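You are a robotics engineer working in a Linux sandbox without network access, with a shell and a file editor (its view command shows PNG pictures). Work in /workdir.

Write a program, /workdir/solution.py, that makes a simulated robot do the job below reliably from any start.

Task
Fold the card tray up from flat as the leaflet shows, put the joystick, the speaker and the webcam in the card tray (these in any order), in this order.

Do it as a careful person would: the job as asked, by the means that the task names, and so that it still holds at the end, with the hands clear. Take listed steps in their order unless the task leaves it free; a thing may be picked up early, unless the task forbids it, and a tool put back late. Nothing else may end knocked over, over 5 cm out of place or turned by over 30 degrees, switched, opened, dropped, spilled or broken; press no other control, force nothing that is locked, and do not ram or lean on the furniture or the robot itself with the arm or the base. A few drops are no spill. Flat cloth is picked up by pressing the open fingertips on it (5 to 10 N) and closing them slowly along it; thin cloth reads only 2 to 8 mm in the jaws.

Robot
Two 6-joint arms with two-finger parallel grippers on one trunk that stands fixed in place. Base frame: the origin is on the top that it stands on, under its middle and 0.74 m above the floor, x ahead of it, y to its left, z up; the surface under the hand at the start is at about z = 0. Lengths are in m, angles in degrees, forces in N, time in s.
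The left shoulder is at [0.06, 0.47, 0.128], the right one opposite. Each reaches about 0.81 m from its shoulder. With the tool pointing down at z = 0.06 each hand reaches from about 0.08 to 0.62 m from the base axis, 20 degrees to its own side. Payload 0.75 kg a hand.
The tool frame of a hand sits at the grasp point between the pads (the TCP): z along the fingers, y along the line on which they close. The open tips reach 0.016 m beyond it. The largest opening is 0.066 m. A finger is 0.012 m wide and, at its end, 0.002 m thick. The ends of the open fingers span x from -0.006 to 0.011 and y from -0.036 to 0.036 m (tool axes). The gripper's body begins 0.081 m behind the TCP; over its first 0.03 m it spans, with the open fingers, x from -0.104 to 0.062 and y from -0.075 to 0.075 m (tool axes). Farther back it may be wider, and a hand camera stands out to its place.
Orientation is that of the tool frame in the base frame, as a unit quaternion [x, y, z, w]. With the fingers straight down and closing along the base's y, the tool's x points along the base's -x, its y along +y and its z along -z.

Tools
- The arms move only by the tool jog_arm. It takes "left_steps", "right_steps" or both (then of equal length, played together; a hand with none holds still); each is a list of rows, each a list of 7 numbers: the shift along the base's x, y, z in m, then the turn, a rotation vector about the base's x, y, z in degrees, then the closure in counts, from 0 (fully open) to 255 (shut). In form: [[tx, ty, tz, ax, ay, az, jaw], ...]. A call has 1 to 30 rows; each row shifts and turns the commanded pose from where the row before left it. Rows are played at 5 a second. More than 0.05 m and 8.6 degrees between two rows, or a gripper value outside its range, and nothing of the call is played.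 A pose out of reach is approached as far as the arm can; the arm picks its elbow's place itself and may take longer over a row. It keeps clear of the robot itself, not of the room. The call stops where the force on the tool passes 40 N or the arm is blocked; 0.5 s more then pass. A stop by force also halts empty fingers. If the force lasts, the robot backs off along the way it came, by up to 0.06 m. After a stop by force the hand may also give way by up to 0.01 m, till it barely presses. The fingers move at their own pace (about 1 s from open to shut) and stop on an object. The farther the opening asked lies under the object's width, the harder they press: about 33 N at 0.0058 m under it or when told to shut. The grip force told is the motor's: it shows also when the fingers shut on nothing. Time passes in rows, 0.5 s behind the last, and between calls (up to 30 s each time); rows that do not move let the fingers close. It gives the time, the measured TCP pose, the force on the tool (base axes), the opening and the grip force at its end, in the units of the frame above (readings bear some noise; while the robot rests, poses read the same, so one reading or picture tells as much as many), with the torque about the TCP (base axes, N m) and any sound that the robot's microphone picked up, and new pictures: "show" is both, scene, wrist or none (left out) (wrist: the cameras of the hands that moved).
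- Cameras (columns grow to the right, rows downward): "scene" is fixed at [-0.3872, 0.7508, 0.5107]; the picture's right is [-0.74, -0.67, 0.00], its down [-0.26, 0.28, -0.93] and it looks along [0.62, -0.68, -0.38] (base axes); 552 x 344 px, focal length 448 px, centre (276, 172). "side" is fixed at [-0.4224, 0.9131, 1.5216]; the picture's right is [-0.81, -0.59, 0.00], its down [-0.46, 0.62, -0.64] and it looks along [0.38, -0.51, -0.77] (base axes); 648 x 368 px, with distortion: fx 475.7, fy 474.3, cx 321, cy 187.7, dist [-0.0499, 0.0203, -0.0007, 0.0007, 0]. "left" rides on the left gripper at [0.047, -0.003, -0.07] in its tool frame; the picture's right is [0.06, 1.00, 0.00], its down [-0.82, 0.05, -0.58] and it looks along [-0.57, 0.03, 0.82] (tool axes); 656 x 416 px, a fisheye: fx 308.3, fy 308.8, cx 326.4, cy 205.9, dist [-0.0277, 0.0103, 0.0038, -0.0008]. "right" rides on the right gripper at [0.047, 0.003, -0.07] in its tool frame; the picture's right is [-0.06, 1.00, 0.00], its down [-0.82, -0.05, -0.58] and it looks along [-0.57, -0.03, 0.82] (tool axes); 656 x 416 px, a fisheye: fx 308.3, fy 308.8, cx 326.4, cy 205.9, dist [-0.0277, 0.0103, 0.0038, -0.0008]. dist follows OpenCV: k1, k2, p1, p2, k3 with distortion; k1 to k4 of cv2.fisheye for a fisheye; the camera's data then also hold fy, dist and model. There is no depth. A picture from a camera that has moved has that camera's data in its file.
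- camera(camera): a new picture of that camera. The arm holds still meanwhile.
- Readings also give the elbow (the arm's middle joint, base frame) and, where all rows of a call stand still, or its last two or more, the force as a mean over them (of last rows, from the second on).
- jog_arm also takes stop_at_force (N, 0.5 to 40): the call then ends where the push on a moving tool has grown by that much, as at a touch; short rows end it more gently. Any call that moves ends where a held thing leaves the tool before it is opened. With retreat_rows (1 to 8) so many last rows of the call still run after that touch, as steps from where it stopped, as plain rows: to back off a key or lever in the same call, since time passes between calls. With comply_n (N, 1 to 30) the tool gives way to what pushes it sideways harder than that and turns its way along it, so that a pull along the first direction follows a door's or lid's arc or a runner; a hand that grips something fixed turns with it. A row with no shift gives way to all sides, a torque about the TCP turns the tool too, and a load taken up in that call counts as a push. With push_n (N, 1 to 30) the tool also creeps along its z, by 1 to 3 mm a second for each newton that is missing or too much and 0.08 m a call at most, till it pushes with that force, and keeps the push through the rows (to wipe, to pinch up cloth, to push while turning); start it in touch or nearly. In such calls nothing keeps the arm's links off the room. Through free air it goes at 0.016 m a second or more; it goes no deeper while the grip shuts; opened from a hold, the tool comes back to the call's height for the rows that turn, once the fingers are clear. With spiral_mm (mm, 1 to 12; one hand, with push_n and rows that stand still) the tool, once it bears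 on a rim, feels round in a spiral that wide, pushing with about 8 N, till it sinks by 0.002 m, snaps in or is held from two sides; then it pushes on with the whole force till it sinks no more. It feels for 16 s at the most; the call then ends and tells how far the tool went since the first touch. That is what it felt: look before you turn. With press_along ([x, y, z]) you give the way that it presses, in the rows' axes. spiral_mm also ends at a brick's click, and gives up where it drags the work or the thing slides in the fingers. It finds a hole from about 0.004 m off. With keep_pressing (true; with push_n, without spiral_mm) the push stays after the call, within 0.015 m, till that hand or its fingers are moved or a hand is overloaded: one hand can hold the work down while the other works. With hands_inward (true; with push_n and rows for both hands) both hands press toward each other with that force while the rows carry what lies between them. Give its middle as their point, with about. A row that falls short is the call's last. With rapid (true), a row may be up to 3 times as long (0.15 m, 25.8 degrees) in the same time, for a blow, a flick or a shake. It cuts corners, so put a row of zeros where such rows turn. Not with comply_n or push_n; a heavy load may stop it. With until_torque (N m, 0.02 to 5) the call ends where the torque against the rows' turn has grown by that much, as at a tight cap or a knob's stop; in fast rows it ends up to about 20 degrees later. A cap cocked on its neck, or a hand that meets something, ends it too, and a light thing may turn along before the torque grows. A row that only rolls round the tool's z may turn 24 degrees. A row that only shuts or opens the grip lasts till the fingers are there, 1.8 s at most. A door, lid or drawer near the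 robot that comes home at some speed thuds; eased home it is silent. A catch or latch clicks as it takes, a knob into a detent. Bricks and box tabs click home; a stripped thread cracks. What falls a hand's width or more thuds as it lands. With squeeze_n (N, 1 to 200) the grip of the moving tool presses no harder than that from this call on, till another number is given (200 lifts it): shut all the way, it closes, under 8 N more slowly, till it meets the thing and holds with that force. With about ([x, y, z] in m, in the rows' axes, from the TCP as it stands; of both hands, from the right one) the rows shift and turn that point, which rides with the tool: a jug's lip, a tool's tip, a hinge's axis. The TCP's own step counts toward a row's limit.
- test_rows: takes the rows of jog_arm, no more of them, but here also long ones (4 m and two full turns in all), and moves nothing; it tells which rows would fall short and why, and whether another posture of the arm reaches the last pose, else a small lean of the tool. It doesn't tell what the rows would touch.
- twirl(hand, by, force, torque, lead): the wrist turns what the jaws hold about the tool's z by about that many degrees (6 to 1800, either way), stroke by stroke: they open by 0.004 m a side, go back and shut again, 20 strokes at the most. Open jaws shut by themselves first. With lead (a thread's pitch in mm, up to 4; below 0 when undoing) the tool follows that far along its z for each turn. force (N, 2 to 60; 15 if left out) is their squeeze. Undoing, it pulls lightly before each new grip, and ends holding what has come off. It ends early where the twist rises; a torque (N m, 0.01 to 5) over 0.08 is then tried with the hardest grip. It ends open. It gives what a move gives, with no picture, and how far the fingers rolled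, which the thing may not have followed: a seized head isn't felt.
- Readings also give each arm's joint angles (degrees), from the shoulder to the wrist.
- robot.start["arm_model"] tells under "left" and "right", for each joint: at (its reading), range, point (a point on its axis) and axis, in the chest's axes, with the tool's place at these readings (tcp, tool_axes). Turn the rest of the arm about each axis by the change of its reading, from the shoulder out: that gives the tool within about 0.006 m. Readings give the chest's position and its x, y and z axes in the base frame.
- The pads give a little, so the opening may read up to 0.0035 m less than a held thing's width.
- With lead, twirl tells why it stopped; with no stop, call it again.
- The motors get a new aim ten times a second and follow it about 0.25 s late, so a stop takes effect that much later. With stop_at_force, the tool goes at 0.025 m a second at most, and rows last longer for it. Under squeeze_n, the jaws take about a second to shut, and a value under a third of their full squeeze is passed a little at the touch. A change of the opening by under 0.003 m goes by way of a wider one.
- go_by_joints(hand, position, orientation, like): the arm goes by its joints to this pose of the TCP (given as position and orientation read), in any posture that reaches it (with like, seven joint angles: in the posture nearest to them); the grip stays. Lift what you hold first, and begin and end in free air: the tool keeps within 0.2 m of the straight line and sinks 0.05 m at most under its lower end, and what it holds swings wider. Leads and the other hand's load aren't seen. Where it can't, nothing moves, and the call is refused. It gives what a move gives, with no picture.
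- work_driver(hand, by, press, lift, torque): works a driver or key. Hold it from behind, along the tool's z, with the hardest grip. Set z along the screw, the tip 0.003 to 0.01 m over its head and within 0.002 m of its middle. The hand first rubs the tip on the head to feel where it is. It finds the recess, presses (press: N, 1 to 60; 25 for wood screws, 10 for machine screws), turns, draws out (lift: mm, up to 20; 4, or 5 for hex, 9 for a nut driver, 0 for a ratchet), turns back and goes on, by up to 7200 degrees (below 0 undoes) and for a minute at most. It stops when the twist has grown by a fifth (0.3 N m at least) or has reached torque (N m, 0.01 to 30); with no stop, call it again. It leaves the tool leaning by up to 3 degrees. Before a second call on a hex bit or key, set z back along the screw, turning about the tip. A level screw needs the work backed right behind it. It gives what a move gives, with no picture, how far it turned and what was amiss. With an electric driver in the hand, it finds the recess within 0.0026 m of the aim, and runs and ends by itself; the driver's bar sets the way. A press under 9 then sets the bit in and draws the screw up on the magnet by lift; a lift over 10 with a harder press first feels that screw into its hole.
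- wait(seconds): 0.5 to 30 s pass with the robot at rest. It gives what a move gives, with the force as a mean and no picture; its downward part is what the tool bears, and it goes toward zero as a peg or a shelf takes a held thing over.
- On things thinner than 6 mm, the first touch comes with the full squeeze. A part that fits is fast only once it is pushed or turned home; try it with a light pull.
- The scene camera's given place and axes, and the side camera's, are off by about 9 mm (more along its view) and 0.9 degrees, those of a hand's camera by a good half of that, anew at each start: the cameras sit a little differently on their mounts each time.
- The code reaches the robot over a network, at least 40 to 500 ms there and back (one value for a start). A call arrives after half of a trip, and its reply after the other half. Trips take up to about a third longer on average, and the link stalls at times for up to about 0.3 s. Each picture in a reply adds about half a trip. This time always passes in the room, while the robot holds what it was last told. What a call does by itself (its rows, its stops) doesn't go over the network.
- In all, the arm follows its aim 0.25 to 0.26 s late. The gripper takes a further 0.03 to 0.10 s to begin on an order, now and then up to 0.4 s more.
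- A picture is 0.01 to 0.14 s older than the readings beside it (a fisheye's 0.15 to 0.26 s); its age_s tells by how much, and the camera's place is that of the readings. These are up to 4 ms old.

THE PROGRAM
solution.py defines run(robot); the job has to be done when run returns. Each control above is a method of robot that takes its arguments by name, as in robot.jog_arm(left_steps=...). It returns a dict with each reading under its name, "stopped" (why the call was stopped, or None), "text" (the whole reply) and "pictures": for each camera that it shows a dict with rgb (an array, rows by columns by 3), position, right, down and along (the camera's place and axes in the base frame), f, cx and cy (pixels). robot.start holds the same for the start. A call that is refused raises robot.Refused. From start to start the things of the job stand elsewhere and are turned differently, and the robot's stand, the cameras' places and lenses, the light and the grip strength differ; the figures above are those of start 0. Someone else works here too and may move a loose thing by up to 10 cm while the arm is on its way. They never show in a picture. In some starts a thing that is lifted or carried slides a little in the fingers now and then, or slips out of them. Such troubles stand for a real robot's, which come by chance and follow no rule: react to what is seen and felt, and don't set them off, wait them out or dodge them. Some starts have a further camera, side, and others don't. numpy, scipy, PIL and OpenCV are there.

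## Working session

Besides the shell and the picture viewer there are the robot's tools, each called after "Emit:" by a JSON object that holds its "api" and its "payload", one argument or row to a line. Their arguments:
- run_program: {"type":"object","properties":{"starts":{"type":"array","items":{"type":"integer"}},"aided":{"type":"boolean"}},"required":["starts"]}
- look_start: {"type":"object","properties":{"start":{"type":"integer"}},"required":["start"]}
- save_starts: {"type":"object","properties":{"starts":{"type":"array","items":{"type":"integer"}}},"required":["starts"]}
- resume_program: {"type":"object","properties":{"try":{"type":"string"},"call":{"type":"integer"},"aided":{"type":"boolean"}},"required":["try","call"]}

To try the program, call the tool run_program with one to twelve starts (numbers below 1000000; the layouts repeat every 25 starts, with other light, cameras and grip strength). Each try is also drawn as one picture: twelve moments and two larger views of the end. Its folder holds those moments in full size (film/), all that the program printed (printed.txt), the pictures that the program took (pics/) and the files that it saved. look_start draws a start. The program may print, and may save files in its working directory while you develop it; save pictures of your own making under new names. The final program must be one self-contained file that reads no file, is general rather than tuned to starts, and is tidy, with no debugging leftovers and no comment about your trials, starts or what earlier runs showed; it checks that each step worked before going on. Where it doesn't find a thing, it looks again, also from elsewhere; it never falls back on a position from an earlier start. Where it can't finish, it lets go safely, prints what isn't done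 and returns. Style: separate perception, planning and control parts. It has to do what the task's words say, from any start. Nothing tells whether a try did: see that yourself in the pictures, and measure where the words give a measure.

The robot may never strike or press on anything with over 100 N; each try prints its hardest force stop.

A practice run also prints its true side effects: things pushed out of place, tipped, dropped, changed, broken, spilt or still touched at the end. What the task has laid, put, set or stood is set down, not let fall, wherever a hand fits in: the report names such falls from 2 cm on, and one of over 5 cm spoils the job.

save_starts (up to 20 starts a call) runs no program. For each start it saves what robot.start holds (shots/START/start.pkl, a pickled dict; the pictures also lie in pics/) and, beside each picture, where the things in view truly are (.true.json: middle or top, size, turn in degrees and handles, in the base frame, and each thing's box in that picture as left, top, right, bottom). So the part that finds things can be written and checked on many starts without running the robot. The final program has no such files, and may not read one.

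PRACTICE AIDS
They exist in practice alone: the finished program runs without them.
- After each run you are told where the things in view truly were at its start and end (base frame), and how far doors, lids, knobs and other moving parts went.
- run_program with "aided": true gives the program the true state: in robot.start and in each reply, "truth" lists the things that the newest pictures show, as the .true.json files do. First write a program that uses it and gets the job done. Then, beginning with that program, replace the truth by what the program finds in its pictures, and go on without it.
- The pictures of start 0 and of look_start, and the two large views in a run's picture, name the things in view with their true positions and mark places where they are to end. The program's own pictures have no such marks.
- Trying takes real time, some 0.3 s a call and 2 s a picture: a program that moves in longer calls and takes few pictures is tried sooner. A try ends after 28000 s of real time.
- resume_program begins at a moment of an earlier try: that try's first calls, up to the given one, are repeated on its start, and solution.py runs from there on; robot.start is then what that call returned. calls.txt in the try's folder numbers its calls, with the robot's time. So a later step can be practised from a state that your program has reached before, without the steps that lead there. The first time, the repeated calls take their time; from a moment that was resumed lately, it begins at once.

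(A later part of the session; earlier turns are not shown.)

```bash
cd /workdir && cat src/d_fit* src/e_rig* src/f_survey*
```

```text
# ---------------------------------------------------------------------------
# Perception: the card
# ---------------------------------------------------------------------------

YELLOW = 0.48


@dataclass
class Card:
    """Where the card lies and how far its creases are bent (degrees)."""
    place: np.ndarray
    angles: np.ndarray = field(default_factory=lambda: np.zeros(len(CREASES)))

    @property
    def frame(self):
        return planar(*self.place)

    def angle(self, crease):
        return self.angles[CREASE[crease]]

    def bent(self, angles):
        card = Card(self.place.copy(), self.angles.copy())
        for crease, angle in angles.items():
            card.angles[CREASE[crease]] = angle
        return card


@dataclass
class View:
    """A picture with the pose of its camera and the joint readings of the arm that carries it."""
    picture: Picture
    camera: np.ndarray
    hand: str
    joints: np.ndarray
    opening: float


@dataclass
class Edges:
    """Points on the card's outline as one camera should see them."""
    panels: np.ndarray
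    points: np.ndarray
    outward: np.ndarray
    pixels: np.ndarray
    normals: np.ndarray

    def __getitem__(self, which):
        return Edges(*(values[which] for values in vars(self).values()))

    def __len__(self):
        return len(self.panels)


def image_normals(picture, points, along, outward):
    """Pixels of points on an edge (camera frame) and the edge's outward normals in the picture."""
    pixels = picture.project(points)
    tangents = picture.project(points + along * 1e-4) - pixels
    normals = np.c_[tangents[:, 1], -tangents[:, 0]] / (np.linalg.norm(tangents, axis=1, keepdims=True) + 1e-12)
    away = picture.project(points + outward * 1e-4) - pixels
    return pixels, normals * np.sign((normals * away).sum(axis=1))[:, None]


def outline(picture, camera, card):
    """The edges of the card that stand against something other than card."""
    to_camera = inverse(camera)
    poses = {name: card.frame @ T for name, T in panel_poses(card.angles).items()}
    covered = np.zeros((picture.height, picture.width), np.uint8)
    parts = []
    for index, panel in enumerate(PANELS):
        T = poses[panel.name]
        face = Z * THICKNESS / 2 * np.sign(apply(inverse(T), camera[:3, 3])[2] - THICKNESS / 2)
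        cv2.fillPoly(covered, [np.int32(picture.project(apply(to_camera @ T, panel.rim + face)) * 8)], 1, shift=3)
        points, outward = apply(T, panel.marks + face), panel.normals @ T[:3, :3].T
        seen = image_normals(picture, apply(to_camera, points), np.cross(T[:3, 2], outward) @ camera[:3, :3],
                             outward @ camera[:3, :3])
        parts.append((np.full(len(points), index), points, outward, *seen))
    edges = Edges(*map(np.concatenate, zip(*parts)))
    clear = picture.shows(edges.pixels)
    for gap in (2.5, 6):
        clear &= picture.sample(np.float32(covered), edges.pixels + edges.normals * gap) < 0.3
    return edges[clear]


def profiles(edges_pixels, normals, reach):
    steps = np.arange(-reach - 3, reach + 3.01, 0.5)
    return steps, edges_pixels[:, None] + normals[:, None] * steps[None, :, None]


def nearest_step(steps, values, candidates):
    """Per profile: whether it has a candidate, and the exact place of the falling step nearest to its middle."""
    inner = np.arange(6, len(steps) - 7)
    rows = np.arange(len(values))
    best = np.where(candidates, np.abs(steps[inner]), np.inf).argmin(axis=1)
    found, at = candidates[rows, best], inner[best]
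    window = values[rows[:, None], at[:, None] + np.arange(-5, 7)]
    share = np.clip((window - window[:, -1:]) / (window[:, :1] - window[:, -1:] + 1e-6), 0, 1)
    return found, steps[at - 5] - 0.25 + 0.5 * share.sum(axis=1)


def find_outline(picture, edges, reach):
    """How far along its normal each edge point lies from where yellow ends in the picture."""
    steps, lines = profiles(edges.pixels, edges.normals, reach)
    yellow, light = picture.sample(picture.yellowness, lines), picture.sample(picture.brightness, lines)
    shown = picture.shows(lines, 1)
    i = np.arange(6, len(steps) - 7)
    ends = ((yellow[:, i] >= YELLOW) & (yellow[:, i + 1] < YELLOW)
            & (yellow[:, i - 5] > YELLOW + 0.05) & (yellow[:, i + 6] < YELLOW - 0.05)
            & (light[:, i + 6] > 0.65 * light[:, i - 5]) & (light[:, i - 5] > 45)
            & shown[:, i - 5] & shown[:, i + 6])
    return nearest_step(steps, yellow, ends)


def search_card(view, card, span, turns):
    """The place within span of the present one where the card's outline best fits the yellow in a view."""
    picture = view.picture
    evidence = np.where(picture.yellowness > YELLOW, 1, -1) * (picture.brightness > 70)
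    evidence = cv2.GaussianBlur(np.float32(evidence), (0, 0), 3)
    whole = copy.copy(picture)
    whole.shows = lambda pixels: np.ones(len(pixels), bool)
    edges = outline(whole, view.camera, card)[::3]
    probes = apply(inverse(card.frame), np.vstack([edges.points - edges.outward * 12 * MM,
                                                   edges.points + edges.outward * 12 * MM]))
    weights = np.repeat([1.0, -1.0], len(edges))
    ticks = np.arange(-span, span + 1e-6, 8 * MM)
    shifts = np.array([(x, y, 0) for x in ticks for y in ticks])
    best = (-np.inf, card.place)
    for yaw in card.place[2] + np.radians(np.arange(-turns, turns + 1, 5)):
        points = apply(planar(*card.place[:2], yaw), probes) + shifts[:, None]
        pixels = picture.project(apply(inverse(view.camera), points))
        scores = (picture.sample(evidence, pixels) * picture.shows(pixels)) @ weights
        k = scores.argmax()
        if scores[k] > best[0]:
            best = (scores[k], np.r_[card.place[:2] + shifts[k, :2], yaw])
    return Card(best[1], card.angles.copy())


@dataclass
class Fit:
    card: Card
    cameras: list
    matches: list
    spread: np.ndarray
    expected: int

    @property
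    def matched(self):
        return sum(len(edges) for edges in self.matches)


def edge_jacobian(picture, camera, card, edges):
    """How edge points move along their normals with the card's place and angles, and with the camera's pose."""
    local = apply(inverse(camera), edges.points)
    slope = np.stack([((picture.project(local + axis * 1e-5) - edges.pixels) * edges.normals).sum(axis=1) / 1e-5
                      for axis in (X, Y, Z)], axis=1)
    pull = slope @ camera[:3, :3].T
    by_card = np.zeros((len(edges), 3 + len(CREASES)))
    by_card[:, :2] = pull[:, :2]
    by_card[:, 2] = np.cross(edges.points - card.frame[:3, 3], pull)[:, 2]
    poses = panel_poses(card.angles)
    for panel in PANELS[1:]:
        T = card.frame @ poses[panel.name]
        moment = np.cross(edges.points - apply(T, panel.point), pull) @ (T[:3, :3] @ panel.axis)
        by_card[:, 3 + CREASE[panel.name]] = np.radians(moment) * np.isin(edges.panels, CARRIED[panel.name])
    return by_card, -np.hstack([slope, np.cross(local, slope)])


def fit_card(views, prior, card_spread, camera_spread, reaches=(16, 10, 6, 4, 3)):
    """Fits the card's place and angles, and a small correction of each camera, to the edges in some views."""
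    size = len(card_spread)
    stiffness = np.diag(np.concatenate([card_spread] + [camera_spread] * len(views)) ** -2.0)
    x = np.zeros(len(stiffness))
    for reach in reaches:
        card = Card(prior.place + x[:3], prior.angles + x[3:size])
        rows, gaps, matches, expected = [], [], [], 0
        for k, view in enumerate(views):
            own = slice(size + 6 * k, size + 6 * k + 6)
            camera = view.camera @ twist(x[own])
            edges = outline(view.picture, camera, card)
            expected += len(edges)
            found, gap = find_outline(view.picture, edges, reach) if len(edges) else (np.zeros(0, bool), np.zeros(0))
            edges, gap = edges[found], gap[found]
            J = np.zeros((len(edges), len(x)))
            J[:, :size], J[:, own] = edge_jacobian(view.picture, camera, card, edges)
            edges.pixels = edges.pixels + edges.normals * gap[:, None]
            edges.points = apply(inverse(card.frame), edges.points)
            rows.append(J), gaps.append(gap), matches.append(edges)
        J, gap = np.vstack(rows), np.concatenate(gaps)
        step = np.zeros(len(x))
        for scale in np.geomspace(reach, max(0.6, reach / 6), 6):
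            weights = 1 / (1 + ((gap - J @ step) / scale) ** 2) / max(1.0, reach / 6) ** 2
            information = J.T @ (J * weights[:, None]) + stiffness
            step = np.linalg.solve(information, J.T @ (weights * gap) - stiffness @ x)
        x = x + step
    good = np.split(np.abs(gap - J @ step) < 1.2, np.cumsum([len(edges) for edges in matches])[:-1])
    return Fit(Card(prior.place + x[:3], prior.angles + x[3:size]),
               [view.camera @ twist(d) for view, d in zip(views, x[size:].reshape(-1, 6))],
               [edges[keep] for edges, keep in zip(matches, good)],
               np.sqrt(np.diag(np.linalg.inv(information))[:size]), expected)


# ---------------------------------------------------------------------------
# Perception: where the fingers and the hand cameras truly are
# ---------------------------------------------------------------------------

MOUNT_SPREAD = np.array([4 * MM] * 3 + [np.radians(0.6)] * 3)
OFFSET_SPREAD = np.radians([1, 0.7, 0.7, 2.5, 2, 2.5])


def finger_outline(opening):
    """Points on the edges of the fingers' inner faces, with the edges' directions and normals (tool frame)."""
    stretches = [((-0.5, 15.6), (7.3, 15.6), 8), ((-7.8, -25), (-2.0, 13), 10), ((9.1, 14), (10.6, 10.5), 3)]
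    points, along = [], []
    for side in (-1, 1):
        for a, b, count in stretches:
            a, b = (np.array([x * MM, side * opening / 2, z * MM]) for x, z in (a, b))
            points += list(np.linspace(a, b, count))
            along += [unit(b - a)] * count
    return np.array(points), np.array(along), np.cross(along, Y)


def find_fingers(views, mount):
    """Where the edges of the open fingers lie in the pictures of a hand's camera."""
    picture = views[0].picture
    light = np.max([view.picture.brightness / np.percentile(view.picture.brightness, 75) for view in views], axis=0)
    points, along, outward = finger_outline(views[0].opening)
    x = np.zeros(6)
    for reach in (40, 25, 12, 6, 3):
        M = inverse(mount @ twist(x))
        pixels, normals = image_normals(picture, apply(M, points), along @ M[:3, :3].T, outward @ M[:3, :3].T)
        steps, lines = profiles(pixels, normals, reach)
        dark = -picture.sample(np.float32(light), lines)
        i = np.arange(6, len(steps) - 7)
        found, gap = nearest_step(steps, dark, (dark[:, i] >= -0.6) & (dark[:, i + 1] < -0.6))
        seen = points[found], (pixels + normals * gap[:, None])[found], normals[found]

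        def misfit(d):
            return np.r_[edge_gaps(picture, mount @ twist(d), *seen), d / MOUNT_SPREAD]

        x = least_squares(misfit, x, loss='soft_l1', f_scale=max(1, reach / 6), x_scale=MOUNT_SPREAD).x
    return seen, mount @ twist(x)


def edge_gaps(picture, camera, points, pixels, normals):
    return ((picture.project(apply(inverse(camera), points)) - pixels) * normals).sum(axis=1)


def calibrate(arms, sightings, place):
    """Joint offsets and camera mounts from views of the flat card, and the card's place."""
    fingers = {hand: find_fingers([view for view, _ in sightings if view.hand == hand], arm.told_mount)
               for hand, arm in arms.items()}
    spread = np.r_[OFFSET_SPREAD, MOUNT_SPREAD]
    spread = np.r_[spread, spread, 0.05, 0.05, 0.2]

    def unpack(x):
        own = {hand: x[12 * k:12 * k + 12] for k, hand in enumerate(HANDS)}
        return {hand: (v[:6], arms[hand].told_mount @ twist(v[6:])) for hand, v in own.items()}, place + x[24:]

    def misfit(x):
        models, card_place = unpack(x)
        gaps = [x / spread]
        for view, edges in sightings:
            offsets, mount = models[view.hand]
            camera = forward(arms[view.hand].shoulder, view.joints + offsets)[0] @ mount
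            gaps.append(edge_gaps(view.picture, inverse(planar(*card_place)) @ camera,
                                  edges.points, edges.pixels, edges.normals) / 2)
        for hand, (seen, _) in fingers.items():
            picture = next(view.picture for view, _ in sightings if view.hand == hand)
            gaps.append(edge_gaps(picture, models[hand][1], *seen) / 0.5)
        return np.concatenate(gaps)

    result = least_squares(misfit, np.zeros(27), x_scale=spread, method='lm')
    result = least_squares(misfit, result.x, x_scale=spread, loss='soft_l1', max_nfev=8)
    return (*unpack(result.x), np.median(np.abs(result.fun[27:])) * 2)


# ---------------------------------------------------------------------------
# Control: moving soft arms to true poses
# ---------------------------------------------------------------------------

JOINT_FRICTION = np.radians([0.33, 0.38, 0.42, 0.15, 0.12, 0.25])    # lag behind the command
JOINT_SAG = np.radians([0, -0.8, -0.13, 0, -0.35, 0])
JOINT_STIFFNESS = np.array([115, 290, 250, 30, 50, 15.0])            # N m per radian
ROW_TIME = 0.2


@dataclass
class Step:
    """A stretch of a hand's way. What is left out stays as it was, save the push."""
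    pose: np.ndarray = None
    opening: float = None
    push: np.ndarray = None
    speed: float = 0.18
    rows: int = 1


class Arm:
    def __init__(self, hand, start):
        self.hand = hand
        self.shoulder = np.array(start['arm_model'][hand]['point'][1]) + start['chest position']
        self.offsets = np.zeros(6)
        self.read(start)
        self.told_mount = inverse(self.read_pose) @ Picture(start['pictures'][hand]).told_pose
        self.mount = self.told_mount
        self.command = self.read_pose
        self.aim = self.tool
        self.opening = FULL_OPENING
        self.push = np.zeros(3)
        self.heading = np.zeros(6)
        self.sag = JOINT_SAG.copy()

    def read(self, reply):
        hand = self.hand
        self.read_pose = pose(Rotation.from_quat(reply[f'{hand}_orientation']).as_matrix(), reply[f'{hand}_position'])
        q = np.radians(reply[f'{hand}_joint angles'])[[0, 1, 3, 4, 5, 6]]
        q[[0, 3, 5]] *= -SIGN[hand]
        try:
            self.joints = solve_joints(self.shoulder, self.read_pose, q)
        except Failure:
            self.joints = q
        self.width = reply[f'{hand}_grip_width']
        self.grip = reply[f'{hand}_grasp_force']
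        self.force = np.array(reply[f'{hand}_ft_force'])

    @property
    def tool(self):
        return forward(self.shoulder, self.joints + self.offsets)[0]

    def learn_sag(self):
        """In free air, what the joints lag beyond their friction is sag."""
        lag = solve_joints(self.shoulder, self.command, self.joints) - self.joints
        self.sag = lag - JOINT_FRICTION * self.heading

    def rows_for(self, steps):
        """Rows that lead through the steps, each ahead of its aim by the joints' sag, friction and load."""
        rows = []
        q = solve_joints(self.shoulder, self.aim, self.joints + self.offsets)
        for step in steps:
            start, goal = self.aim, self.aim if step.pose is None else step.pose
            push = np.zeros(3) if step.push is None else step.push
            self.opening = self.opening if step.opening is None else step.opening
            way = pose_error(goal, start)
            pace = min(1.0, step.speed / 0.12)
            count = max(step.rows, int(np.ceil(np.linalg.norm(way[:3]) / (step.speed * ROW_TIME) - 1e-6)),
                        int(np.ceil(np.degrees(np.linalg.norm(way[3:])) / (2 + 4.5 * pace) - 1e-6)))
            for share in np.arange(1, count + 1) / count:
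                aim = pose(rotvec_matrix(way[3:] * share) @ start[:3, :3], start[:3, 3] + way[:3] * share)
                q, before = solve_joints(self.shoulder, aim, q), q
                self.heading = np.clip(self.heading + (q - before) / np.radians(0.03), -1, 1)
                force = self.push + (push - self.push) * share
                torques = forward(self.shoulder, q)[1].T @ np.r_[force, np.cross(aim[:3, :3] @ TIP, force)]
                lead = self.sag + JOINT_FRICTION * self.heading + torques / JOINT_STIFFNESS
                rows += self.rows_to(forward(self.shoulder, q - self.offsets + lead)[0])
            self.aim, self.push = goal, push
        return rows

    def rows_to(self, command):
        way = pose_error(command, self.command)
        way[3:] = np.degrees(way[3:])
        count = int(max(np.linalg.norm(way[:3]) / 0.049, np.linalg.norm(way[3:]) / 8.5)) + 1
        self.command = command
        return [(way / count).tolist() + [self.closure]] * count

    @property
    def closure(self):
        return int(round(255 * (1 - self.opening / FULL_OPENING)))


class Rig:
    """The robot, moved by true tool poses."""

    def __init__(self, robot):
        self.robot = robot
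        self.arms = {hand: Arm(hand, robot.start) for hand in HANDS}
        self.reply = robot.start
        self.sounds = []

    def take(self, reply):
        self.reply = reply
        for arm in self.arms.values():
            arm.read(reply)
        return reply

    def anchor(self, hand, goal):
        """Goes by the joints, which leaves the commanded pose known."""
        arm = self.arms[hand]
        before = arm.joints
        self.take(self.robot.go_by_joints(hand=hand, position=goal[:3, 3].tolist(),
                                          orientation=Rotation.from_matrix(goal[:3, :3]).as_quat().tolist()))
        arm.command, arm.aim, arm.heading = goal, arm.tool, np.sign(arm.joints - before)

    def move(self, ways, squeeze=None, rest=0, show=False):
        """Plays each hand's steps, together."""
        rows = {hand: self.arms[hand].rows_for(steps) for hand, steps in ways.items()}
        count = max(map(len, rows.values())) + rest
        for hand, own in rows.items():
            own += [[0] * 6 + [self.arms[hand].closure]] * (count - len(own))
        for first in range(0, count, 30):
            call = {f'{hand}_steps': own[first:first + 30] for hand, own in rows.items()}
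            if squeeze:
                call['squeeze_n'] = squeeze
            if show and first + 30 >= count:
                call['show'] = 'wrist'
            reply = self.take(self.robot.jog_arm(**call))
            if reply['stopped'] or 'out of reach' in reply['text']:
                for hand in HANDS if reply['stopped'] else rows:
                    arm = self.arms[hand]
                    arm.command, arm.aim, arm.push = arm.read_pose, arm.tool, np.zeros(3)
                raise Failure(reply['stopped'] or 'a pose is out of reach')

    def settle(self, hands, tolerance=0.8 * MM, tries=3):
        """Corrects free hands until they stand at their aims."""
        for _ in range(tries):
            ways = {}
            for hand in hands:
                arm = self.arms[hand]
                arm.learn_sag()
                error = pose_error(arm.aim, arm.tool)
                if np.linalg.norm(error[:3]) > tolerance or np.linalg.norm(error[3:]) > tolerance / 0.1:
                    ways[hand] = [Step(arm.aim)]
                    arm.aim = arm.tool
            if not ways:
                return
            self.move(ways, rest=1)

    def view(self, hand, fresh=False):
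        """The picture that came with the last move, or a new one."""
        if fresh or hand not in self.reply.get('pictures', {}):
            self.take(self.robot.camera(camera=hand))
        arm = self.arms[hand]
        return View(Picture(self.reply['pictures'][hand]), arm.tool @ arm.mount, hand, arm.joints, arm.width)


# ---------------------------------------------------------------------------
# Planning
# ---------------------------------------------------------------------------

def hand_axes(hand, tilt=0.0, lean=0.0, yaw=0.0):
    """Fingers down and closing along x; tilted to point away from the arm, leant about y, turned about z."""
    s = SIGN[hand]
    return turn(Z, s * yaw) @ turn(X, -s * tilt) @ turn(Y, lean) @ tool_axes(-Z, s * X)


def rest_pose(hand):
    return pose(hand_axes(hand), (0.16, SIGN[hand] * 0.24, 0.2))


def survey_poses(hand, centre):
    """Poses from which a hand's camera sees the flat card in many ways."""
    stations = [((0, 0.17, 0.11), 28, 0, 30), ((-0.02, 0.15, 0.09), 0, 20, -25),
                ((0.02, 0.13, 0.08), 32, -14, -20), ((0, 0.15, 0.12), 0, -12, 20)]
    return [pose(hand_axes(hand, *angles), (centre[0] + x, centre[1] + SIGN[hand] * y, z))
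            for (x, y, z), *angles in stations]


def survey(rig):
    for hand, arm in rig.arms.items():
        arm.aim = arm.tool
    rig.move({hand: [Step(rest_pose(hand))] for hand in HANDS})
    for hand in HANDS:
        rig.anchor(hand, rest_pose(hand))
    rig.move({hand: [Step(pose(hand_axes(hand), (0.16, SIGN[hand] * 0.19, 0.18)))] for hand in HANDS}, rest=3, show=True)
    views = [rig.view(hand) for hand in HANDS]
    card = search_card(views[0], Card(np.array([0.18, 0.03, 0.0])), 0.16, 45)
    for poses in zip(*(survey_poses(hand, card.place) for hand in HANDS)):
        rig.move({hand: [Step(T)] for hand, T in zip(HANDS, poses)}, rest=3, show=True)
        views += [rig.view(hand) for hand in HANDS]
    sightings = []
    for view in views:
        fit = fit_card([view], card, np.full(15, 1e-6), np.r_[[0.02] * 3, [0.08] * 3], (45, 30, 16, 8, 4, 3))
        print(view.hand, fit.matched, fit.expected)
        if fit.matched > 50:
            sightings.append((view, fit.matches[0]))
    models, place, misfit = calibrate(rig.arms, sightings, card.place)
    for hand, arm in rig.arms.items():
        arm.offsets, arm.mount = models[hand]
        arm.aim = arm.tool
        print(hand, np.degrees(arm.offsets), untwist(inverse(arm.told_mount) @ arm.mount) * 1e3)
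    print(place * [1e3, 1e3, 57.3], misfit)
    return Card(place)
```

```bash
cd /workdir && cat dev/h.py dev/k.py dev/x7.py dev/clear.py
```

```text
import os,pickle,builtins,time,traceback
np.set_printoptions(precision=1,suppress=True,linewidth=200)
START=int(os.getcwd().split('start')[-1]) if 'start' in os.getcwd() else 0
def print(*a):
    with open('log.txt','a') as f: builtins.print(*a,file=f)
TRUTH={}; FRESH=set(); NPIC=[0]
SHORT={c:''.join(w[0] for w in c.split()) for c in CREASES}
def _note(rep):
    t=rep.get('truth')
    if t:
        if isinstance(t,dict): t=t.get('things',t)
        FRESH.clear()
        for x in t: TRUTH[x['name']]=x; FRESH.add(x['name'])
def tname(c):
    return 'card tray '+(c+' wall' if c in('front','back') or c.endswith(('outer','inner')) else c.replace('top','wall top') if c.endswith('top') else c+' ear')
def tangle(c): return TRUTH.get(tname(c),{}).get('now',0.0)
def tstate():
    c=TRUTH.get('card tray')
    if not c: return ''
    return '(%.0f %.0f %.0f y%.0f t%.0f) '%(*(np.array(c['centre'])*1e3),c['yaw']+90,c['tilt'])+' '.join('%s%s%.0f'%(SHORT[k],'=' if tname(k) in FRESH else '~',tangle(k)) for k in CREASES if abs(tangle(k))>1.6)
_take=Rig.take
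LAST=[{'text':''}]
def take(s,rep): LAST[0]=rep; _note(rep); return _take(s,rep)
Rig.take=take
_view=Rig.view
def view(s,hand,fresh=False):
    v=_view(s,hand,fresh); NPIC[0]+=1
    pickle.dump(dict(pic=s.reply['pictures'][hand],camera=v.camera,hand=hand,joints=v.joints,opening=v.opening,truth=copy.deepcopy(TRUTH),fresh=set(FRESH),time=s.reply['time'],mount=s.arms[hand].mount,offsets=s.arms[hand].offsets),open('v%03d.pkl'%NPIC[0],'wb'))
    return v
Rig.view=view
def say(rig,tag,*hands):
    o='%.0f %s'%(rig.reply['time'],tag)
    for h in hands:
        a=rig.arms[h]; e=pose_error(a.tool,a.aim); o+=' %s e%s F%s w%.0f g%.0f'%(h[0],(e[:3]*1e3).round().astype(int),a.force.round().astype(int),a.width*1e3,a.grip)
    extra=[x for x in rig.reply['text'].split('\n') if not x.startswith(('left_','right_','time','chest','truth','left joints','right joints','stops so')) and 'picture' not in x]
    print(o.replace('[ ','[').replace('  ',' '),tstate(),*[x[:160] for x in extra])
def guarded(f):
    def run(robot):
        _note(robot.start)
        try: f(robot)
        except Exception: print(' '.join(l.strip().split(', ',1)[1] for l in traceback.format_exc().split('\n') if 'File' in l),traceback.format_exc().split('\n')[-2][:120],[l[:200] for l in LAST[0]['text'].split('\n') if 'reach' in l],tstate())
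    return run
def look(rig,hand,card,quiet=True):
    v=rig.view(hand); sp=np.r_[0.02,0.02,0.1,np.full(12,1e-3)]
    card=card.bent({c:tangle(c) for c in CREASES})
    f=fit_card([v],card,sp,np.r_[[.001]*3,[.005]*3],(25,16,8,4,3))
    if not quiet: print('look',f.card.place*[1e3,1e3,57.3],f.matched,f.expected)
    return f.card
class Site:
    def __init__(s,card,origin,out,R,tilt=0):
        F=card.frame; s.o=apply(F,np.r_[origin,0]); s.u=F[:3,:3]@out; s.R=F[:3,:3]@R; s.side=np.sign(s.R[:,1]@s.u); s.c=X*TIP_HALF_WIDTH*np.sign(tilt)
    def at(s,finger,u,z,roll,w):
        return tool_at(s.o+s.u*u*MM+Z*z*MM,turn(np.cross(s.u,Z),roll)@s.R,fingertip(finger*s.side,w*MM)+s.c)
    def tip(s,arm,finger):
        p=apply(arm.tool,fingertip(finger*s.side,arm.width)+s.c)-s.o
        return np.array([p@s.u,p[2]])*1e3
    def roll(s,arm): return np.degrees(np.arcsin(arm.tool[:3,1]@Z*s.side))
def hold(rig,g,card,x,y,tilt=28,w=0.05,force=22):
    H=lambda z: tool_at(apply(card.frame,[x,y,THICKNESS+z]),card.frame[:3,:3]@hand_axes(g,tilt),TIP+X*TIP_HALF_WIDTH)
    rig.move({g:[Step(H(0.07),w),Step(H(0.01)),Step(H(0.0),speed=0.04),Step(push=-Z*force,rows=2)]},squeeze=200); say(rig,'hold',g)
def unhold(rig,g):
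    a=rig.arms[g]; rig.move({g:[Step(rows=2),Step(pose(a.aim[:3,:3],a.aim[:3,3]+Z*0.08))]})
OTHER={'left':'right','right':'left'}
class Job:
    def __init__(s,rig,card): s.rig=rig; s.card=card
    def go(s,h,*st,**k): return s.rig.move({h:list(st)},**k)
    def look(s,h,T,w=None):
        s.go(h,Step(T,w),squeeze=200,rest=2,show=True); s.card=look(s.rig,h,s.card)
    def parking(s,h):
        a=s.rig.arms[h]; p=a.aim[:3,3]
        return [Step(rows=1),Step(pose(a.aim[:3,:3],(p[0],p[1],max(p[2],0.09)))),Step(pose(hand_axes(h,10),apply(s.card.frame,(0,SIGN[h]*0.15,0.13))))]
    def park(s,*hs): s.rig.move({h:s.parking(h) for h in hs})
    def H(s,g,x,y,z,tilt): return tool_at(apply(s.card.frame,[x,y,THICKNESS+z]),s.card.frame[:3,:3]@hand_axes(g,tilt),TIP+X*TIP_HALF_WIDTH)
    def hold(s,g,x,y,tilt,w,force=23):
        H=lambda z:s.H(g,x,y,z,tilt)
        s.go(g,Step(H(0.07),w),Step(H(0.01)),Step(H(0.0),speed=0.04),Step(push=-Z*force,rows=2),squeeze=200)
    def shift(s,g,place):
        s.hold(g,0,0,15,0.06,14); s.card=Card(np.array(place),s.card.angles)
        s.go(g,Step(s.H(g,0,0,0,15),push=-Z*14,speed=0.05)); say(s.rig,'shift',g); s.park(g); s.look(g,None)
    def roll(s,S,L,d,w0,a0,top,down):
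        def span(roll):
            t=np.radians(roll)+np.arcsin(d/L*np.sin(np.radians(roll)))
            return np.hypot(d+L*np.cos(t),L*np.sin(t))
        ws=lambda a:span(a)-(L+d-w0)
        return [Step(S.at(-1,-d,1.5,a,ws(a)),(ws(a)-9)*MM,push=down) for a in np.linspace(a0,top,int(np.ceil((top-a0)/2.5))+1)[1:]]
    def letgo(s,S,h,d,top):
        w=min(66,s.rig.arms[h].width*1e3+8)
        return [Step(S.at(-1,-d,2.5,top,w),w*MM,rows=2),Step(S.at(-1,-d,5,top,w),rows=2),Step(S.at(-1,-d,60,top*.4,w),speed=0.08)]
    def lift_wall(s,wall,A,mini,sq):
        rig=s.rig; B=OTHER[A]; sx=-1 if wall=='front' else 1; L=47.2; d=16.3; dB=14; a=rig.arms[A]; b=rig.arms[B]
        sites=lambda:(Site(s.card,(sx*HALF_WIDTH,SIGN[A]*0.082),X*sx,hand_axes(A,3),3),Site(s.card,(sx*HALF_WIDTH,SIGN[B]*0.075),X*sx,hand_axes(B,32),32))
        SA,SB=sites(); rig.move({A:[Step(SA.at(-1,-d,55,-1.5,66),0.066)],B:[Step(SB.at(-1,-dB,55,0,66),0.066)]},squeeze=200,rest=2,show=True)
        s.card=look(rig,B,s.card); SB=sites()[1]; s.card=look(rig,A,s.card); SA=sites()[0]
        rig.move({A:[Step(SA.at(-1,-d,9,-1.5,66),speed=0.06)],B:[Step(SB.at(-1,-dB,10,0,66),speed=0.06)]},rest=1); rig.settle([A,B],1.2*MM,2)
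        down=-Z*18; w0=L+d
        s.go(A,Step(SA.at(-1,-d,1.5,-1.5,66),speed=0.03),Step(push=down,rows=2))
        s.go(A,Step(SA.at(-1,-d,1.5,-1.5,w0),(w0-9)*MM,push=down,rows=3),squeeze=7,rest=3); o='lift wA %.1f g%.0f'%(a.width*1e3,a.grip)
        s.go(A,*s.roll(SA,L,d,w0,-1.5,mini,down),rest=1); o+=' mini %.1f w %.1f'%(tangle(wall),a.width*1e3)
        w1=L+dB
        s.go(B,Step(SB.at(-1,-dB,1.5,0,66),speed=0.03),Step(push=-Z*12,rows=2))
        s.go(B,Step(SB.at(-1,-dB,1.5,0,w1),(w1-9)*MM,push=-Z*12,rows=3),squeeze=sq,rest=3); o+=' wB %.1f g%.0f at %.1f'%(b.width*1e3,b.grip,tangle(wall))
        s.go(A,*s.letgo(SA,A,d,mini),squeeze=200); o+=' alone %.1f'%tangle(wall)
        s.go(B,*s.roll(SB,L,dB,w1,0,28,down),squeeze=sq,rest=8); o+=' top %.1f w %.1f'%(tangle(wall),b.width*1e3)
        s.go(B,*s.letgo(SB,B,dB,28),squeeze=200); print(o,'->',tstate())
    def long_wall(s,wall,h,A,mini,sq,top,wait):
        rig=s.rig; g=OTHER[h]; sx=-1 if wall=='front' else 1; arm=rig.arms[h]
        for k in range(4):
            if tangle(wall)>11: break
            s.lift_wall(wall,A,mini,sq)
        site=lambda:Site(s.card,(sx*HALF_WIDTH,SIGN[h]*0.04),X*sx,hand_axes(h,32),32)
        def arc(th,overlap=13):
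            t=np.radians(th); e=np.array([np.cos(t),np.sin(t)]); n=np.array([np.sin(t),-np.cos(t)]); c=np.array([0,.75])+n*.75
            if th<=90: return np.maximum(c+e*(47.2-3*np.clip((80-th)/30,0,1))-[0,overlap],[-99,3])
            return c+e*(47.2-overlap)
        th=tangle(wall)
        if th<10: raise Failure('no lift')
        u,z=arc(th); s.go(g,Step(s.H(g,-sx*0.014,SIGN[g]*0.05,0.08,42),0.036),squeeze=200); s.look(h,site().at(1,u+8,70,0,45),0.045); S=site()
        s.hold(g,-sx*0.014,SIGN[g]*0.04,42,0.036)
        P=lambda a:Step(S.at(1,*arc(a),0,45),speed=0.05)
        s.go(h,Step(S.at(1,u+8,z,0,45),speed=0.08),*[P(a) for a in np.linspace(th,top,17)],rest=1); say(rig,'over',h)
        aim=top
        for k in range(2):
            p=S.tip(arm,1); now=np.degrees(np.arctan2(p[1]-.75,p[0])); print(' tip %.1f wall %.1f'%(now,tangle(wall)))
            aim+=top-now; s.go(h,P(aim),rest=1)
        rig.take(rig.robot.wait(seconds=wait)); say(rig,'held',h)
        s.go(h,*[P(a) for a in np.arange(top-8,75,-8)],Step(S.at(1,14,70,0,45))); say(rig,'free',h)
        s.park(h,g)
    def ears(s,h,tops,wait,z=7,w=30):
        rig=s.rig; g=OTHER[h]; sy=SIGN[h]; arm=rig.arms[h]
        s.look(h,pose(s.card.frame[:3,:3]@hand_axes(h,25),apply(s.card.frame,(0,sy*0.15,0.10))),w*MM)
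        s.hold(g,0,SIGN[g]*0.04,25,0.05)
        for (wall,sx),top in zip((('back',1),('front',-1)),tops):
            R=s.card.frame[:3,:3]@hand_axes(h,38); side=np.sign(R[:,1]@s.card.frame[:3,0]*sx)
            def P(phi,z=z):
                t=np.radians(phi); e=np.array([-sx*np.sin(t),sy*np.cos(t)]); n=np.array([sx*np.cos(t),sy*np.sin(t)])
                p=np.array([sx*66,sy*93.4])+e*np.interp(phi,[0,60],[42,48])+n*np.interp(phi,[0,90,150],[1,1,2.5])
                return tool_at(apply(s.card.frame,np.r_[p,z+6]*MM),R,fingertip(side,w*MM)-X*TIP_HALF_WIDTH)
            a0=tangle(h+' '+wall)-9
            s.go(h,Step(P(a0,55)),Step(P(a0),speed=0.08))
            for b0,b1 in ((a0,50),(50,top)):
                s.go(h,*[Step(P(a),speed=0.05) for a in np.linspace(b0,b1,10)[1:]]); say(rig,'ear%d'%b1,h)
            rig.take(rig.robot.wait(seconds=wait))
            s.go(h,*[Step(P(a),speed=0.06) for a in np.arange(top-10,65,-10)],Step(P(70,55))); say(rig,'free',h)
        s.park(h,g)
    def flap(s,h):
        rig=s.rig; g=OTHER[h]; sy=SIGN[h]; arm=rig.arms[h]; L=50.7; d=12.8; w0=L+d; down=-Z*18
        site=lambda y=0.1427:Site(s.card,(0,sy*y),Y*sy,tool_axes(-Z,Y))
        ang=lambda:tangle(h+' top')+tangle(h+' inner')
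        for k in range(4):
            if ang()>8: break
            s.look(h,site().at(-1,-d,55,-1.5,66),0.066); S=site()
            s.go(h,Step(S.at(-1,-d,9,-1.5,66),speed=0.06),rest=1); rig.settle([h],1.2*MM,2)
            s.go(h,Step(S.at(-1,-d,1.5,-1.5,66),speed=0.03),Step(push=down,rows=2))
            s.go(h,Step(S.at(-1,-d,1.5,-1.5,w0),(w0-9)*MM,push=down,rows=3),squeeze=7,rest=3); o='flap w %.1f'%(arm.width*1e3)
            s.go(h,*s.roll(S,L,d,w0,-1.5,28,down),rest=8); o+=' top %.1f w %.1f'%(ang(),arm.width*1e3)
            s.go(h,*s.letgo(S,h,d,28),squeeze=200); print(o,tstate())
        s.look(h,site().at(-1,40,70,-20,0),0.0)
        s.hold(g,0,SIGN[g]*0.04,24,0.05)
        S=site(HALF_LENGTH); b=np.radians(ang())
        def run(tag,pts):
            s.go(h,*[Step(S.at(-1,u,z,r,w),w*MM,speed=0.04) for u,z,r,w in pts]); say(rig,tag,h)
        edge=np.array([51.6+46*np.cos(b),46*np.sin(b)]); R=np.hypot(*edge); a0=np.degrees(np.arctan2(edge[1],edge[0]))
        def A(al):
            t=np.radians(al+a0); r=R-np.interp(al,[0,30,60],[3,2,0])
            return (r*np.cos(t)+3,max(3,r*np.sin(t)-np.interp(al,[0,50,80],[10,14,16])),-28,0)
        def B(be,r=32):
            t=np.radians(90+be+np.degrees(b)*.85)
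            return (r*np.cos(t)+2*np.sin(t),47.7+r*np.sin(t)-2*np.cos(t),-28,0)
        run('start',[(108,40,-28,0),(106,3,-28,0),A(0)])
        run('a30',[A(a) for a in range(5,31,5)]); run('a75',[A(a) for a in range(35,76,8)])
        run('b30',[B(a) for a in range(0,31,10)]); run('b75',[B(a) for a in range(40,81,10)])
        s.park(g)
        run('open',[(-32,42,-15,25),(-30,34,-5,46)])
        run('down',[(-26,25,0,38),(-21,19,0,29)])
        run('down2',[(-15,14,0,20),(-11,12,0,14)])
        s.go(h,Step(S.at(-1,-5.5,12,0,6),0.0,rows=4),squeeze=25,rest=2); say(rig,'clamp',h)
        s.go(h,Step(S.at(-1,-15,12,0,26),0.026,rows=4),Step(S.at(-1,-15,80,0,26)),squeeze=200); say(rig,'free',h)
        s.park(h)
@guarded
def run(robot):
    rig=Rig(robot); j=Job(rig,survey(rig)); k=START==12
    if START==22:
        import re
        for h in HANDS:
          j.park('left','right'); rig.move({OTHER[h]:[Step(pose(hand_axes(OTHER[h]),(0.25,-SIGN[h]*0.38,0.2)))]})
          for tilt,z in ((3,0),(32,0),(38,10)):
            o='%s tilt %d:'%(h,tilt)
            for y in np.arange(-0.15,0.151,0.025):
                T=tool_at((0.13,y,z*MM),hand_axes(h,tilt),fingertip(-SIGN[h],0.066)); e=pose_error(T,rig.arms[h].command); e[3:]=np.degrees(e[3:])
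                t=robot.test_rows(**{h+'_steps':[e.tolist()+[0]]+[[-0.005,0,0,0,0,0,0]]*28})['text']; m=re.search(r'row (\d+)',t)
                o+=' %d:%s'%(round(y*1e3),130-5*(int(m.group(1))-2) if m else '-')
            print(o)
        print(t[:400]); return
    j.long_wall('back','left','left',2.5,10 if k else 14,147,8)
    j.shift('left',(0.22,0.135,0))
    j.long_wall('front','left','right',2.5,10 if k else 14,145 if k else 150,5)
    j.ears('left',(147,147) if k else (135,155),6)
    j.ears('right',(147,147),6 if k else 3)
    j.flap('right'); j.shift('left',(0.19,0.05,0)); j.flap('left')
    j.look('left',pose(hand_axes('left',10),apply(j.card.frame,(0,0.1,0.14))),0.066); say(rig,'end')
import sys; sys.path.insert(0,'/workdir')
from solution import *
from scipy.spatial import cKDTree
from builtins import print
def box(x0,x1,y0,y1,z0,z1,s=6):
    g=np.meshgrid(*[np.linspace(a,b,max(2,int(abs(b-a)/s)+1)) for a,b in((x0,x1),(y0,y1),(z0,z1))]); return np.stack(g,-1).reshape(-1,3)
def cloud(w,fingers=True):
    P=[box(-22,22,-77,77,-102,-78),box(22,62,-35,35,-102,-80),box(-40,15,-27,27,-135,-100),box(-36,26,-33,33,-225,-135),box(-108,-55,-27,27,-135,-92),box(-55,-40,-20,20,-135,-100)]
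    if fingers:
      for h in np.arange(0,94,4.):
        hw=min(25,5+h*.3); t=min(24,2+h*.33); c=3.5*max(0,1-h/50)
        for s in(-1,1): P.append(box(c-hw,c+hw,s*w/2,s*(w/2+t),15.6-h,15.6-h,4))
    return np.vstack(P)*MM
def gap(T1,w1,T2,w2): return cKDTree(apply(T1,cloud(w1))).query(apply(T2,cloud(w2)))[0].min()*1e3
if __name__=='__main__':
    H=lambda x,y,t:tool_at(np.array([x,y,1.5])*MM,hand_axes('right',t),TIP+X*TIP_HALF_WIDTH)
    for yw,tw,yh,th in((70,5,-65,30),(62,12,-70,28),(35,30,-35,42),(40,32,-40,42),(45,30,-45,38)):
        print('wall',yw,tw,yh,th,[round(gap(tool_at(np.array([x,yw,z])*MM,hand_axes('left',tw),fingertip(1,.04)+X*.005),40,H(-14,yh,th),36)) for x,z in((110,4),(66,35),(37,21))])
    for tw,yh,th in((15,-40,24),(35,-40,24),(35,-45,24),(40,-40,25)):
        print('ear',tw,yh,th,[round(gap(tool_at(np.array([x,y,z])*MM,hand_axes('left',tw)),0,H(0,yh,th),50)) for x,y,z in((24,100,25),(35,60,25),(42,55,25))])
    for lean,yh,th in((25,-40,24),(30,-40,24)):
        print('flap',lean,yh,th,[round(gap(tool_at(np.array([0,y,z])*MM,turn(X,-lean)@tool_axes(-Z,Y)),0,H(0,yh,th),50)) for y,z in((96,85),(70,75),(58,48),(62,35))])
```

```bash
cd /workdir && ls runs | tail -20; ls runs/022_start12 runs/022_start12/film | head -80; cat runs/022_start12/log.txt | tail -n +14 | cut -c1-220
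```

```text
013_start12
014_start12
014_start5
015_start12
015_start5
016_start12
016_start5
017_start12
017_start5
018_start12
018_start5
019_start12
019_start5
020_start12
020_start5
021_start12
021_start5
022_start12
022_start22
022_start5
runs/022_start12:
calls.txt
film
film.png
log.txt
pics
printed.txt
solution.py
v001.pkl
v002.pkl
v003.pkl
v004.pkl
v005.pkl
v006.pkl
v007.pkl
v008.pkl
v009.pkl
v010.pkl
v011.pkl
v012.pkl
v013.pkl
v014.pkl
v015.pkl
v016.pkl
v017.pkl
v018.pkl
v019.pkl
v020.pkl
v021.pkl
v022.pkl
v023.pkl
v024.pkl

runs/022_start12/film:
00_0s.png
01_19s.png
02_40s.png
03_62s.png
04_83s.png
05_105s.png
06_133s.png
07_161s.png
08_195s.png
09_233s.png
10_281s.png
11_321s.png
lift wA 62.2 g5 mini 1.0 w 55.2 wB 58.8 g8 at 1.1 alone 1.2 top 0.9 w 48.7 -> (181 60 1 y3 t0) 
lift wA 62.2 g6 mini 6.3 w 61.9 wB 61.6 g8 at 6.5 alone 6.5 top 34.5 w 51.6 -> (179 58 1 y2 t0) b=14
88 over l e[5 -3 5] F[2 0 5] w45 g1 (179 58 1 y2 t0) b=134
 tip 133.2 wall 133.5
 tip 139.3 wall 139.3
99 held l e[8 -4 9] F[3 1 8] w45 g2 (179 58 1 y2 t0) b=147 lb=-22 rb=-22
102 free l e[0 -2 0] F[0 0 -6] w45 g0 (179 58 1 y2 t0) b=87 lb=-9 rb=-9
110 shift l e[-6 -2 0] F[-2 -7 8] w60 g0 (203 124 1 y0 t0) b=86 lb=-9 rb=-9
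lift wA 61.6 g5 mini 5.3 w 61.4 wB 63.2 g8 at 5.9 alone 6.1 top 42.8 w 59.0 -> (203 123 1 y0 t0) f=18 b~86 lb=-9 rb=-9
152 over l e[-3 -1 1] F[-7 6 7] w46 g2 (203 123 1 y0 t0) f=140 b=86 lf=-4 lb=-9 rf=-4 rb=-9
 tip 138.1 wall 139.5
 tip 138.9 wall 140.3
160 held l e[-7 -4 4] F[-7 4 10] w46 g3 (203 123 1 y-1 t0) f=144 b=86 lf=-14 lb=-9 rf=-14 rb=-9
163 free l e[2 2 -2] F[1 2 -5] w45 g0 (203 123 1 y-1 t0) f=85 b=86 lb~-9 rb=-9
175 ear50 l e[3 1 3] F[5 -2 -3] w30 g1 (203 122 1 y-1 t0) f=85 b=87 lb=47 rb=-9
178 ear147 l e[2 3 -1] F[-4 5 1] w30 g0 (203 122 1 y-1 t0) f=85 b=80 lb=145 rb=-9
188 free l e[3 1 0] F[-1 2 -6] w30 g0 (203 121 1 y-1 t0) f=85 b=80 lb=86 rb=-8
192 ear50 l e[2 0 1] F[-4 4 1] w30 g0 (203 121 1 y-1 t0) f=85 b=80 lf=51 lb=86 rb=-8
195 ear147 l e[4 -1 -2] F[-2 5 1] w30 g0 (203 121 1 y-1 t0) f=82 b=80 lf=141 lb=102 rb=-8
204 free l e[3 0 -2] F[1 2 -4] w30 g0 (205 120 1 y-2 t0) f=82 b=77 lf=83 lb=69 rb=-8
216 ear50 r e[3 -1 -1] F[-1 -7 1] w30 g0 (206 119 1 y-1 t0) f=82 b=81 lf=83 lb=69 rb=50
219 ear147 r e[-1 -1 0] F[-5 -8 2] w30 g0 (206 119 1 y-1 t0) f=82 b=80 lf=83 lb=69 rb=142
228 free r e[-2 -2 -3] F[1 0 -5] w30 g0 (206 119 1 y-1 t0) f=82 b=79 lf=83 lb=69 rb=84
233 ear50 r e[-2 0 2] F[-4 -7 0] w30 g0 (206 119 1 y-1 t0) f=83 b=79 lf=83 lb=69 rf=48 rb=84
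236 ear147 r e[0 -1 0] F[-2 -9 2] w30 g0 (206 119 1 y-1 t0) f=80 b=79 lf=83 lb=69 rf=147 rb=91
245 free r e[0 -2 -3] F[0 0 -5] w30 g0 (206 119 1 y-1 t0) f=79 b=77 lf=83 lb=69 rf=87 rb=68
flap w 62.6 top 36.8 w 56.0 (215 124 1 y-3 t0) f~80 b=78 lf=83 lb=69 rf=87 rb=73 ri=7
flap w 60.1 top 46.0 w 56.2 (216 128 1 y-4 t0) f~80 b=80 lf=83 lb=69 rf=87 rb=84 ri=16
292 start r e[2 0 2] F[-2 -7 2] w0 g19 (216 128 1 y-4 t0) f=83 b=80 lf=83 lb=69 rf=87 rb=84 ri=16
294 a30 r e[0 0 -3] F[1 -2 -6] w0 g20 (216 128 1 y-4 t0) f=83 b=80 lf=83 lb=69 rf=87 rb=84 ro=12 rt=9 ri=32
297 a75 r e[1 -1 0] F[-3 -9 -1] w0 g20 (216 128 1 y-4 t0) f=83 b=80 lf=83 lb=69 rf=87 rb=84 ro=64 rt=9 ri=30
299 b30 r e[2 1 1] F[-4 -11  1] w0 g19 (216 128 1 y-4 t0) f=83 b=80 lf=83 lb=70 rf=95 rb=94 ro=91 rt=12 ri=34
301 b75 r e[2 3 3] F[0 0 5] w0 g19 (216 128 1 y-4 t0) f=82 b=80 lf=83 lb=70 rf=112 rb=106 ro=93 rt=46 ri=45
305 open r e[0 4 3] F[-2 -7 2] w46 g0 (211 85 1 y-3 t0) f=84 b=82 lf=82 lb=70 rf=89 rb=89 ro=88 rt=47 ri=81
307 down r e[0 0 -2] F[-1 -2 2] w29 g0 (210 62 1 y-4 t0) f=84 b=82 lf=82 lb=70 rf=87 rb=85 ro=53 rt=23 ri=43
308 down2 r e[1 0 -2] F[2 8 1] w14 g0 (210 62 1 y-4 t0) f=84 b=82 lf=82 lb=70 rf=87 rb=84 ro=52 rt=23 ri=42
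310 clamp r e[1 -1 -6] F[2 12 -1] w0 g21 (210 62 1 y-4 t0) f=84 b=82 lf=82 lb=70 rf=87 rb=84 ro=52 rt=23 ri=42
312 free r e[1 1 -7] F[0 0 -4] w26 g0 (210 62 1 y-4 t0) f=84 b=82 lf=82 lb=70 rf=87 rb=84 ro=52 rt=23 ri=42
line 794, in run line 953, in run line 833, in shift line 820, in go line 681, in move <run_path>.Failure: stopped in row 3 (left hand): the force on the tool passed its limit at 40 N (the readings are from  [] (210 61 1
```

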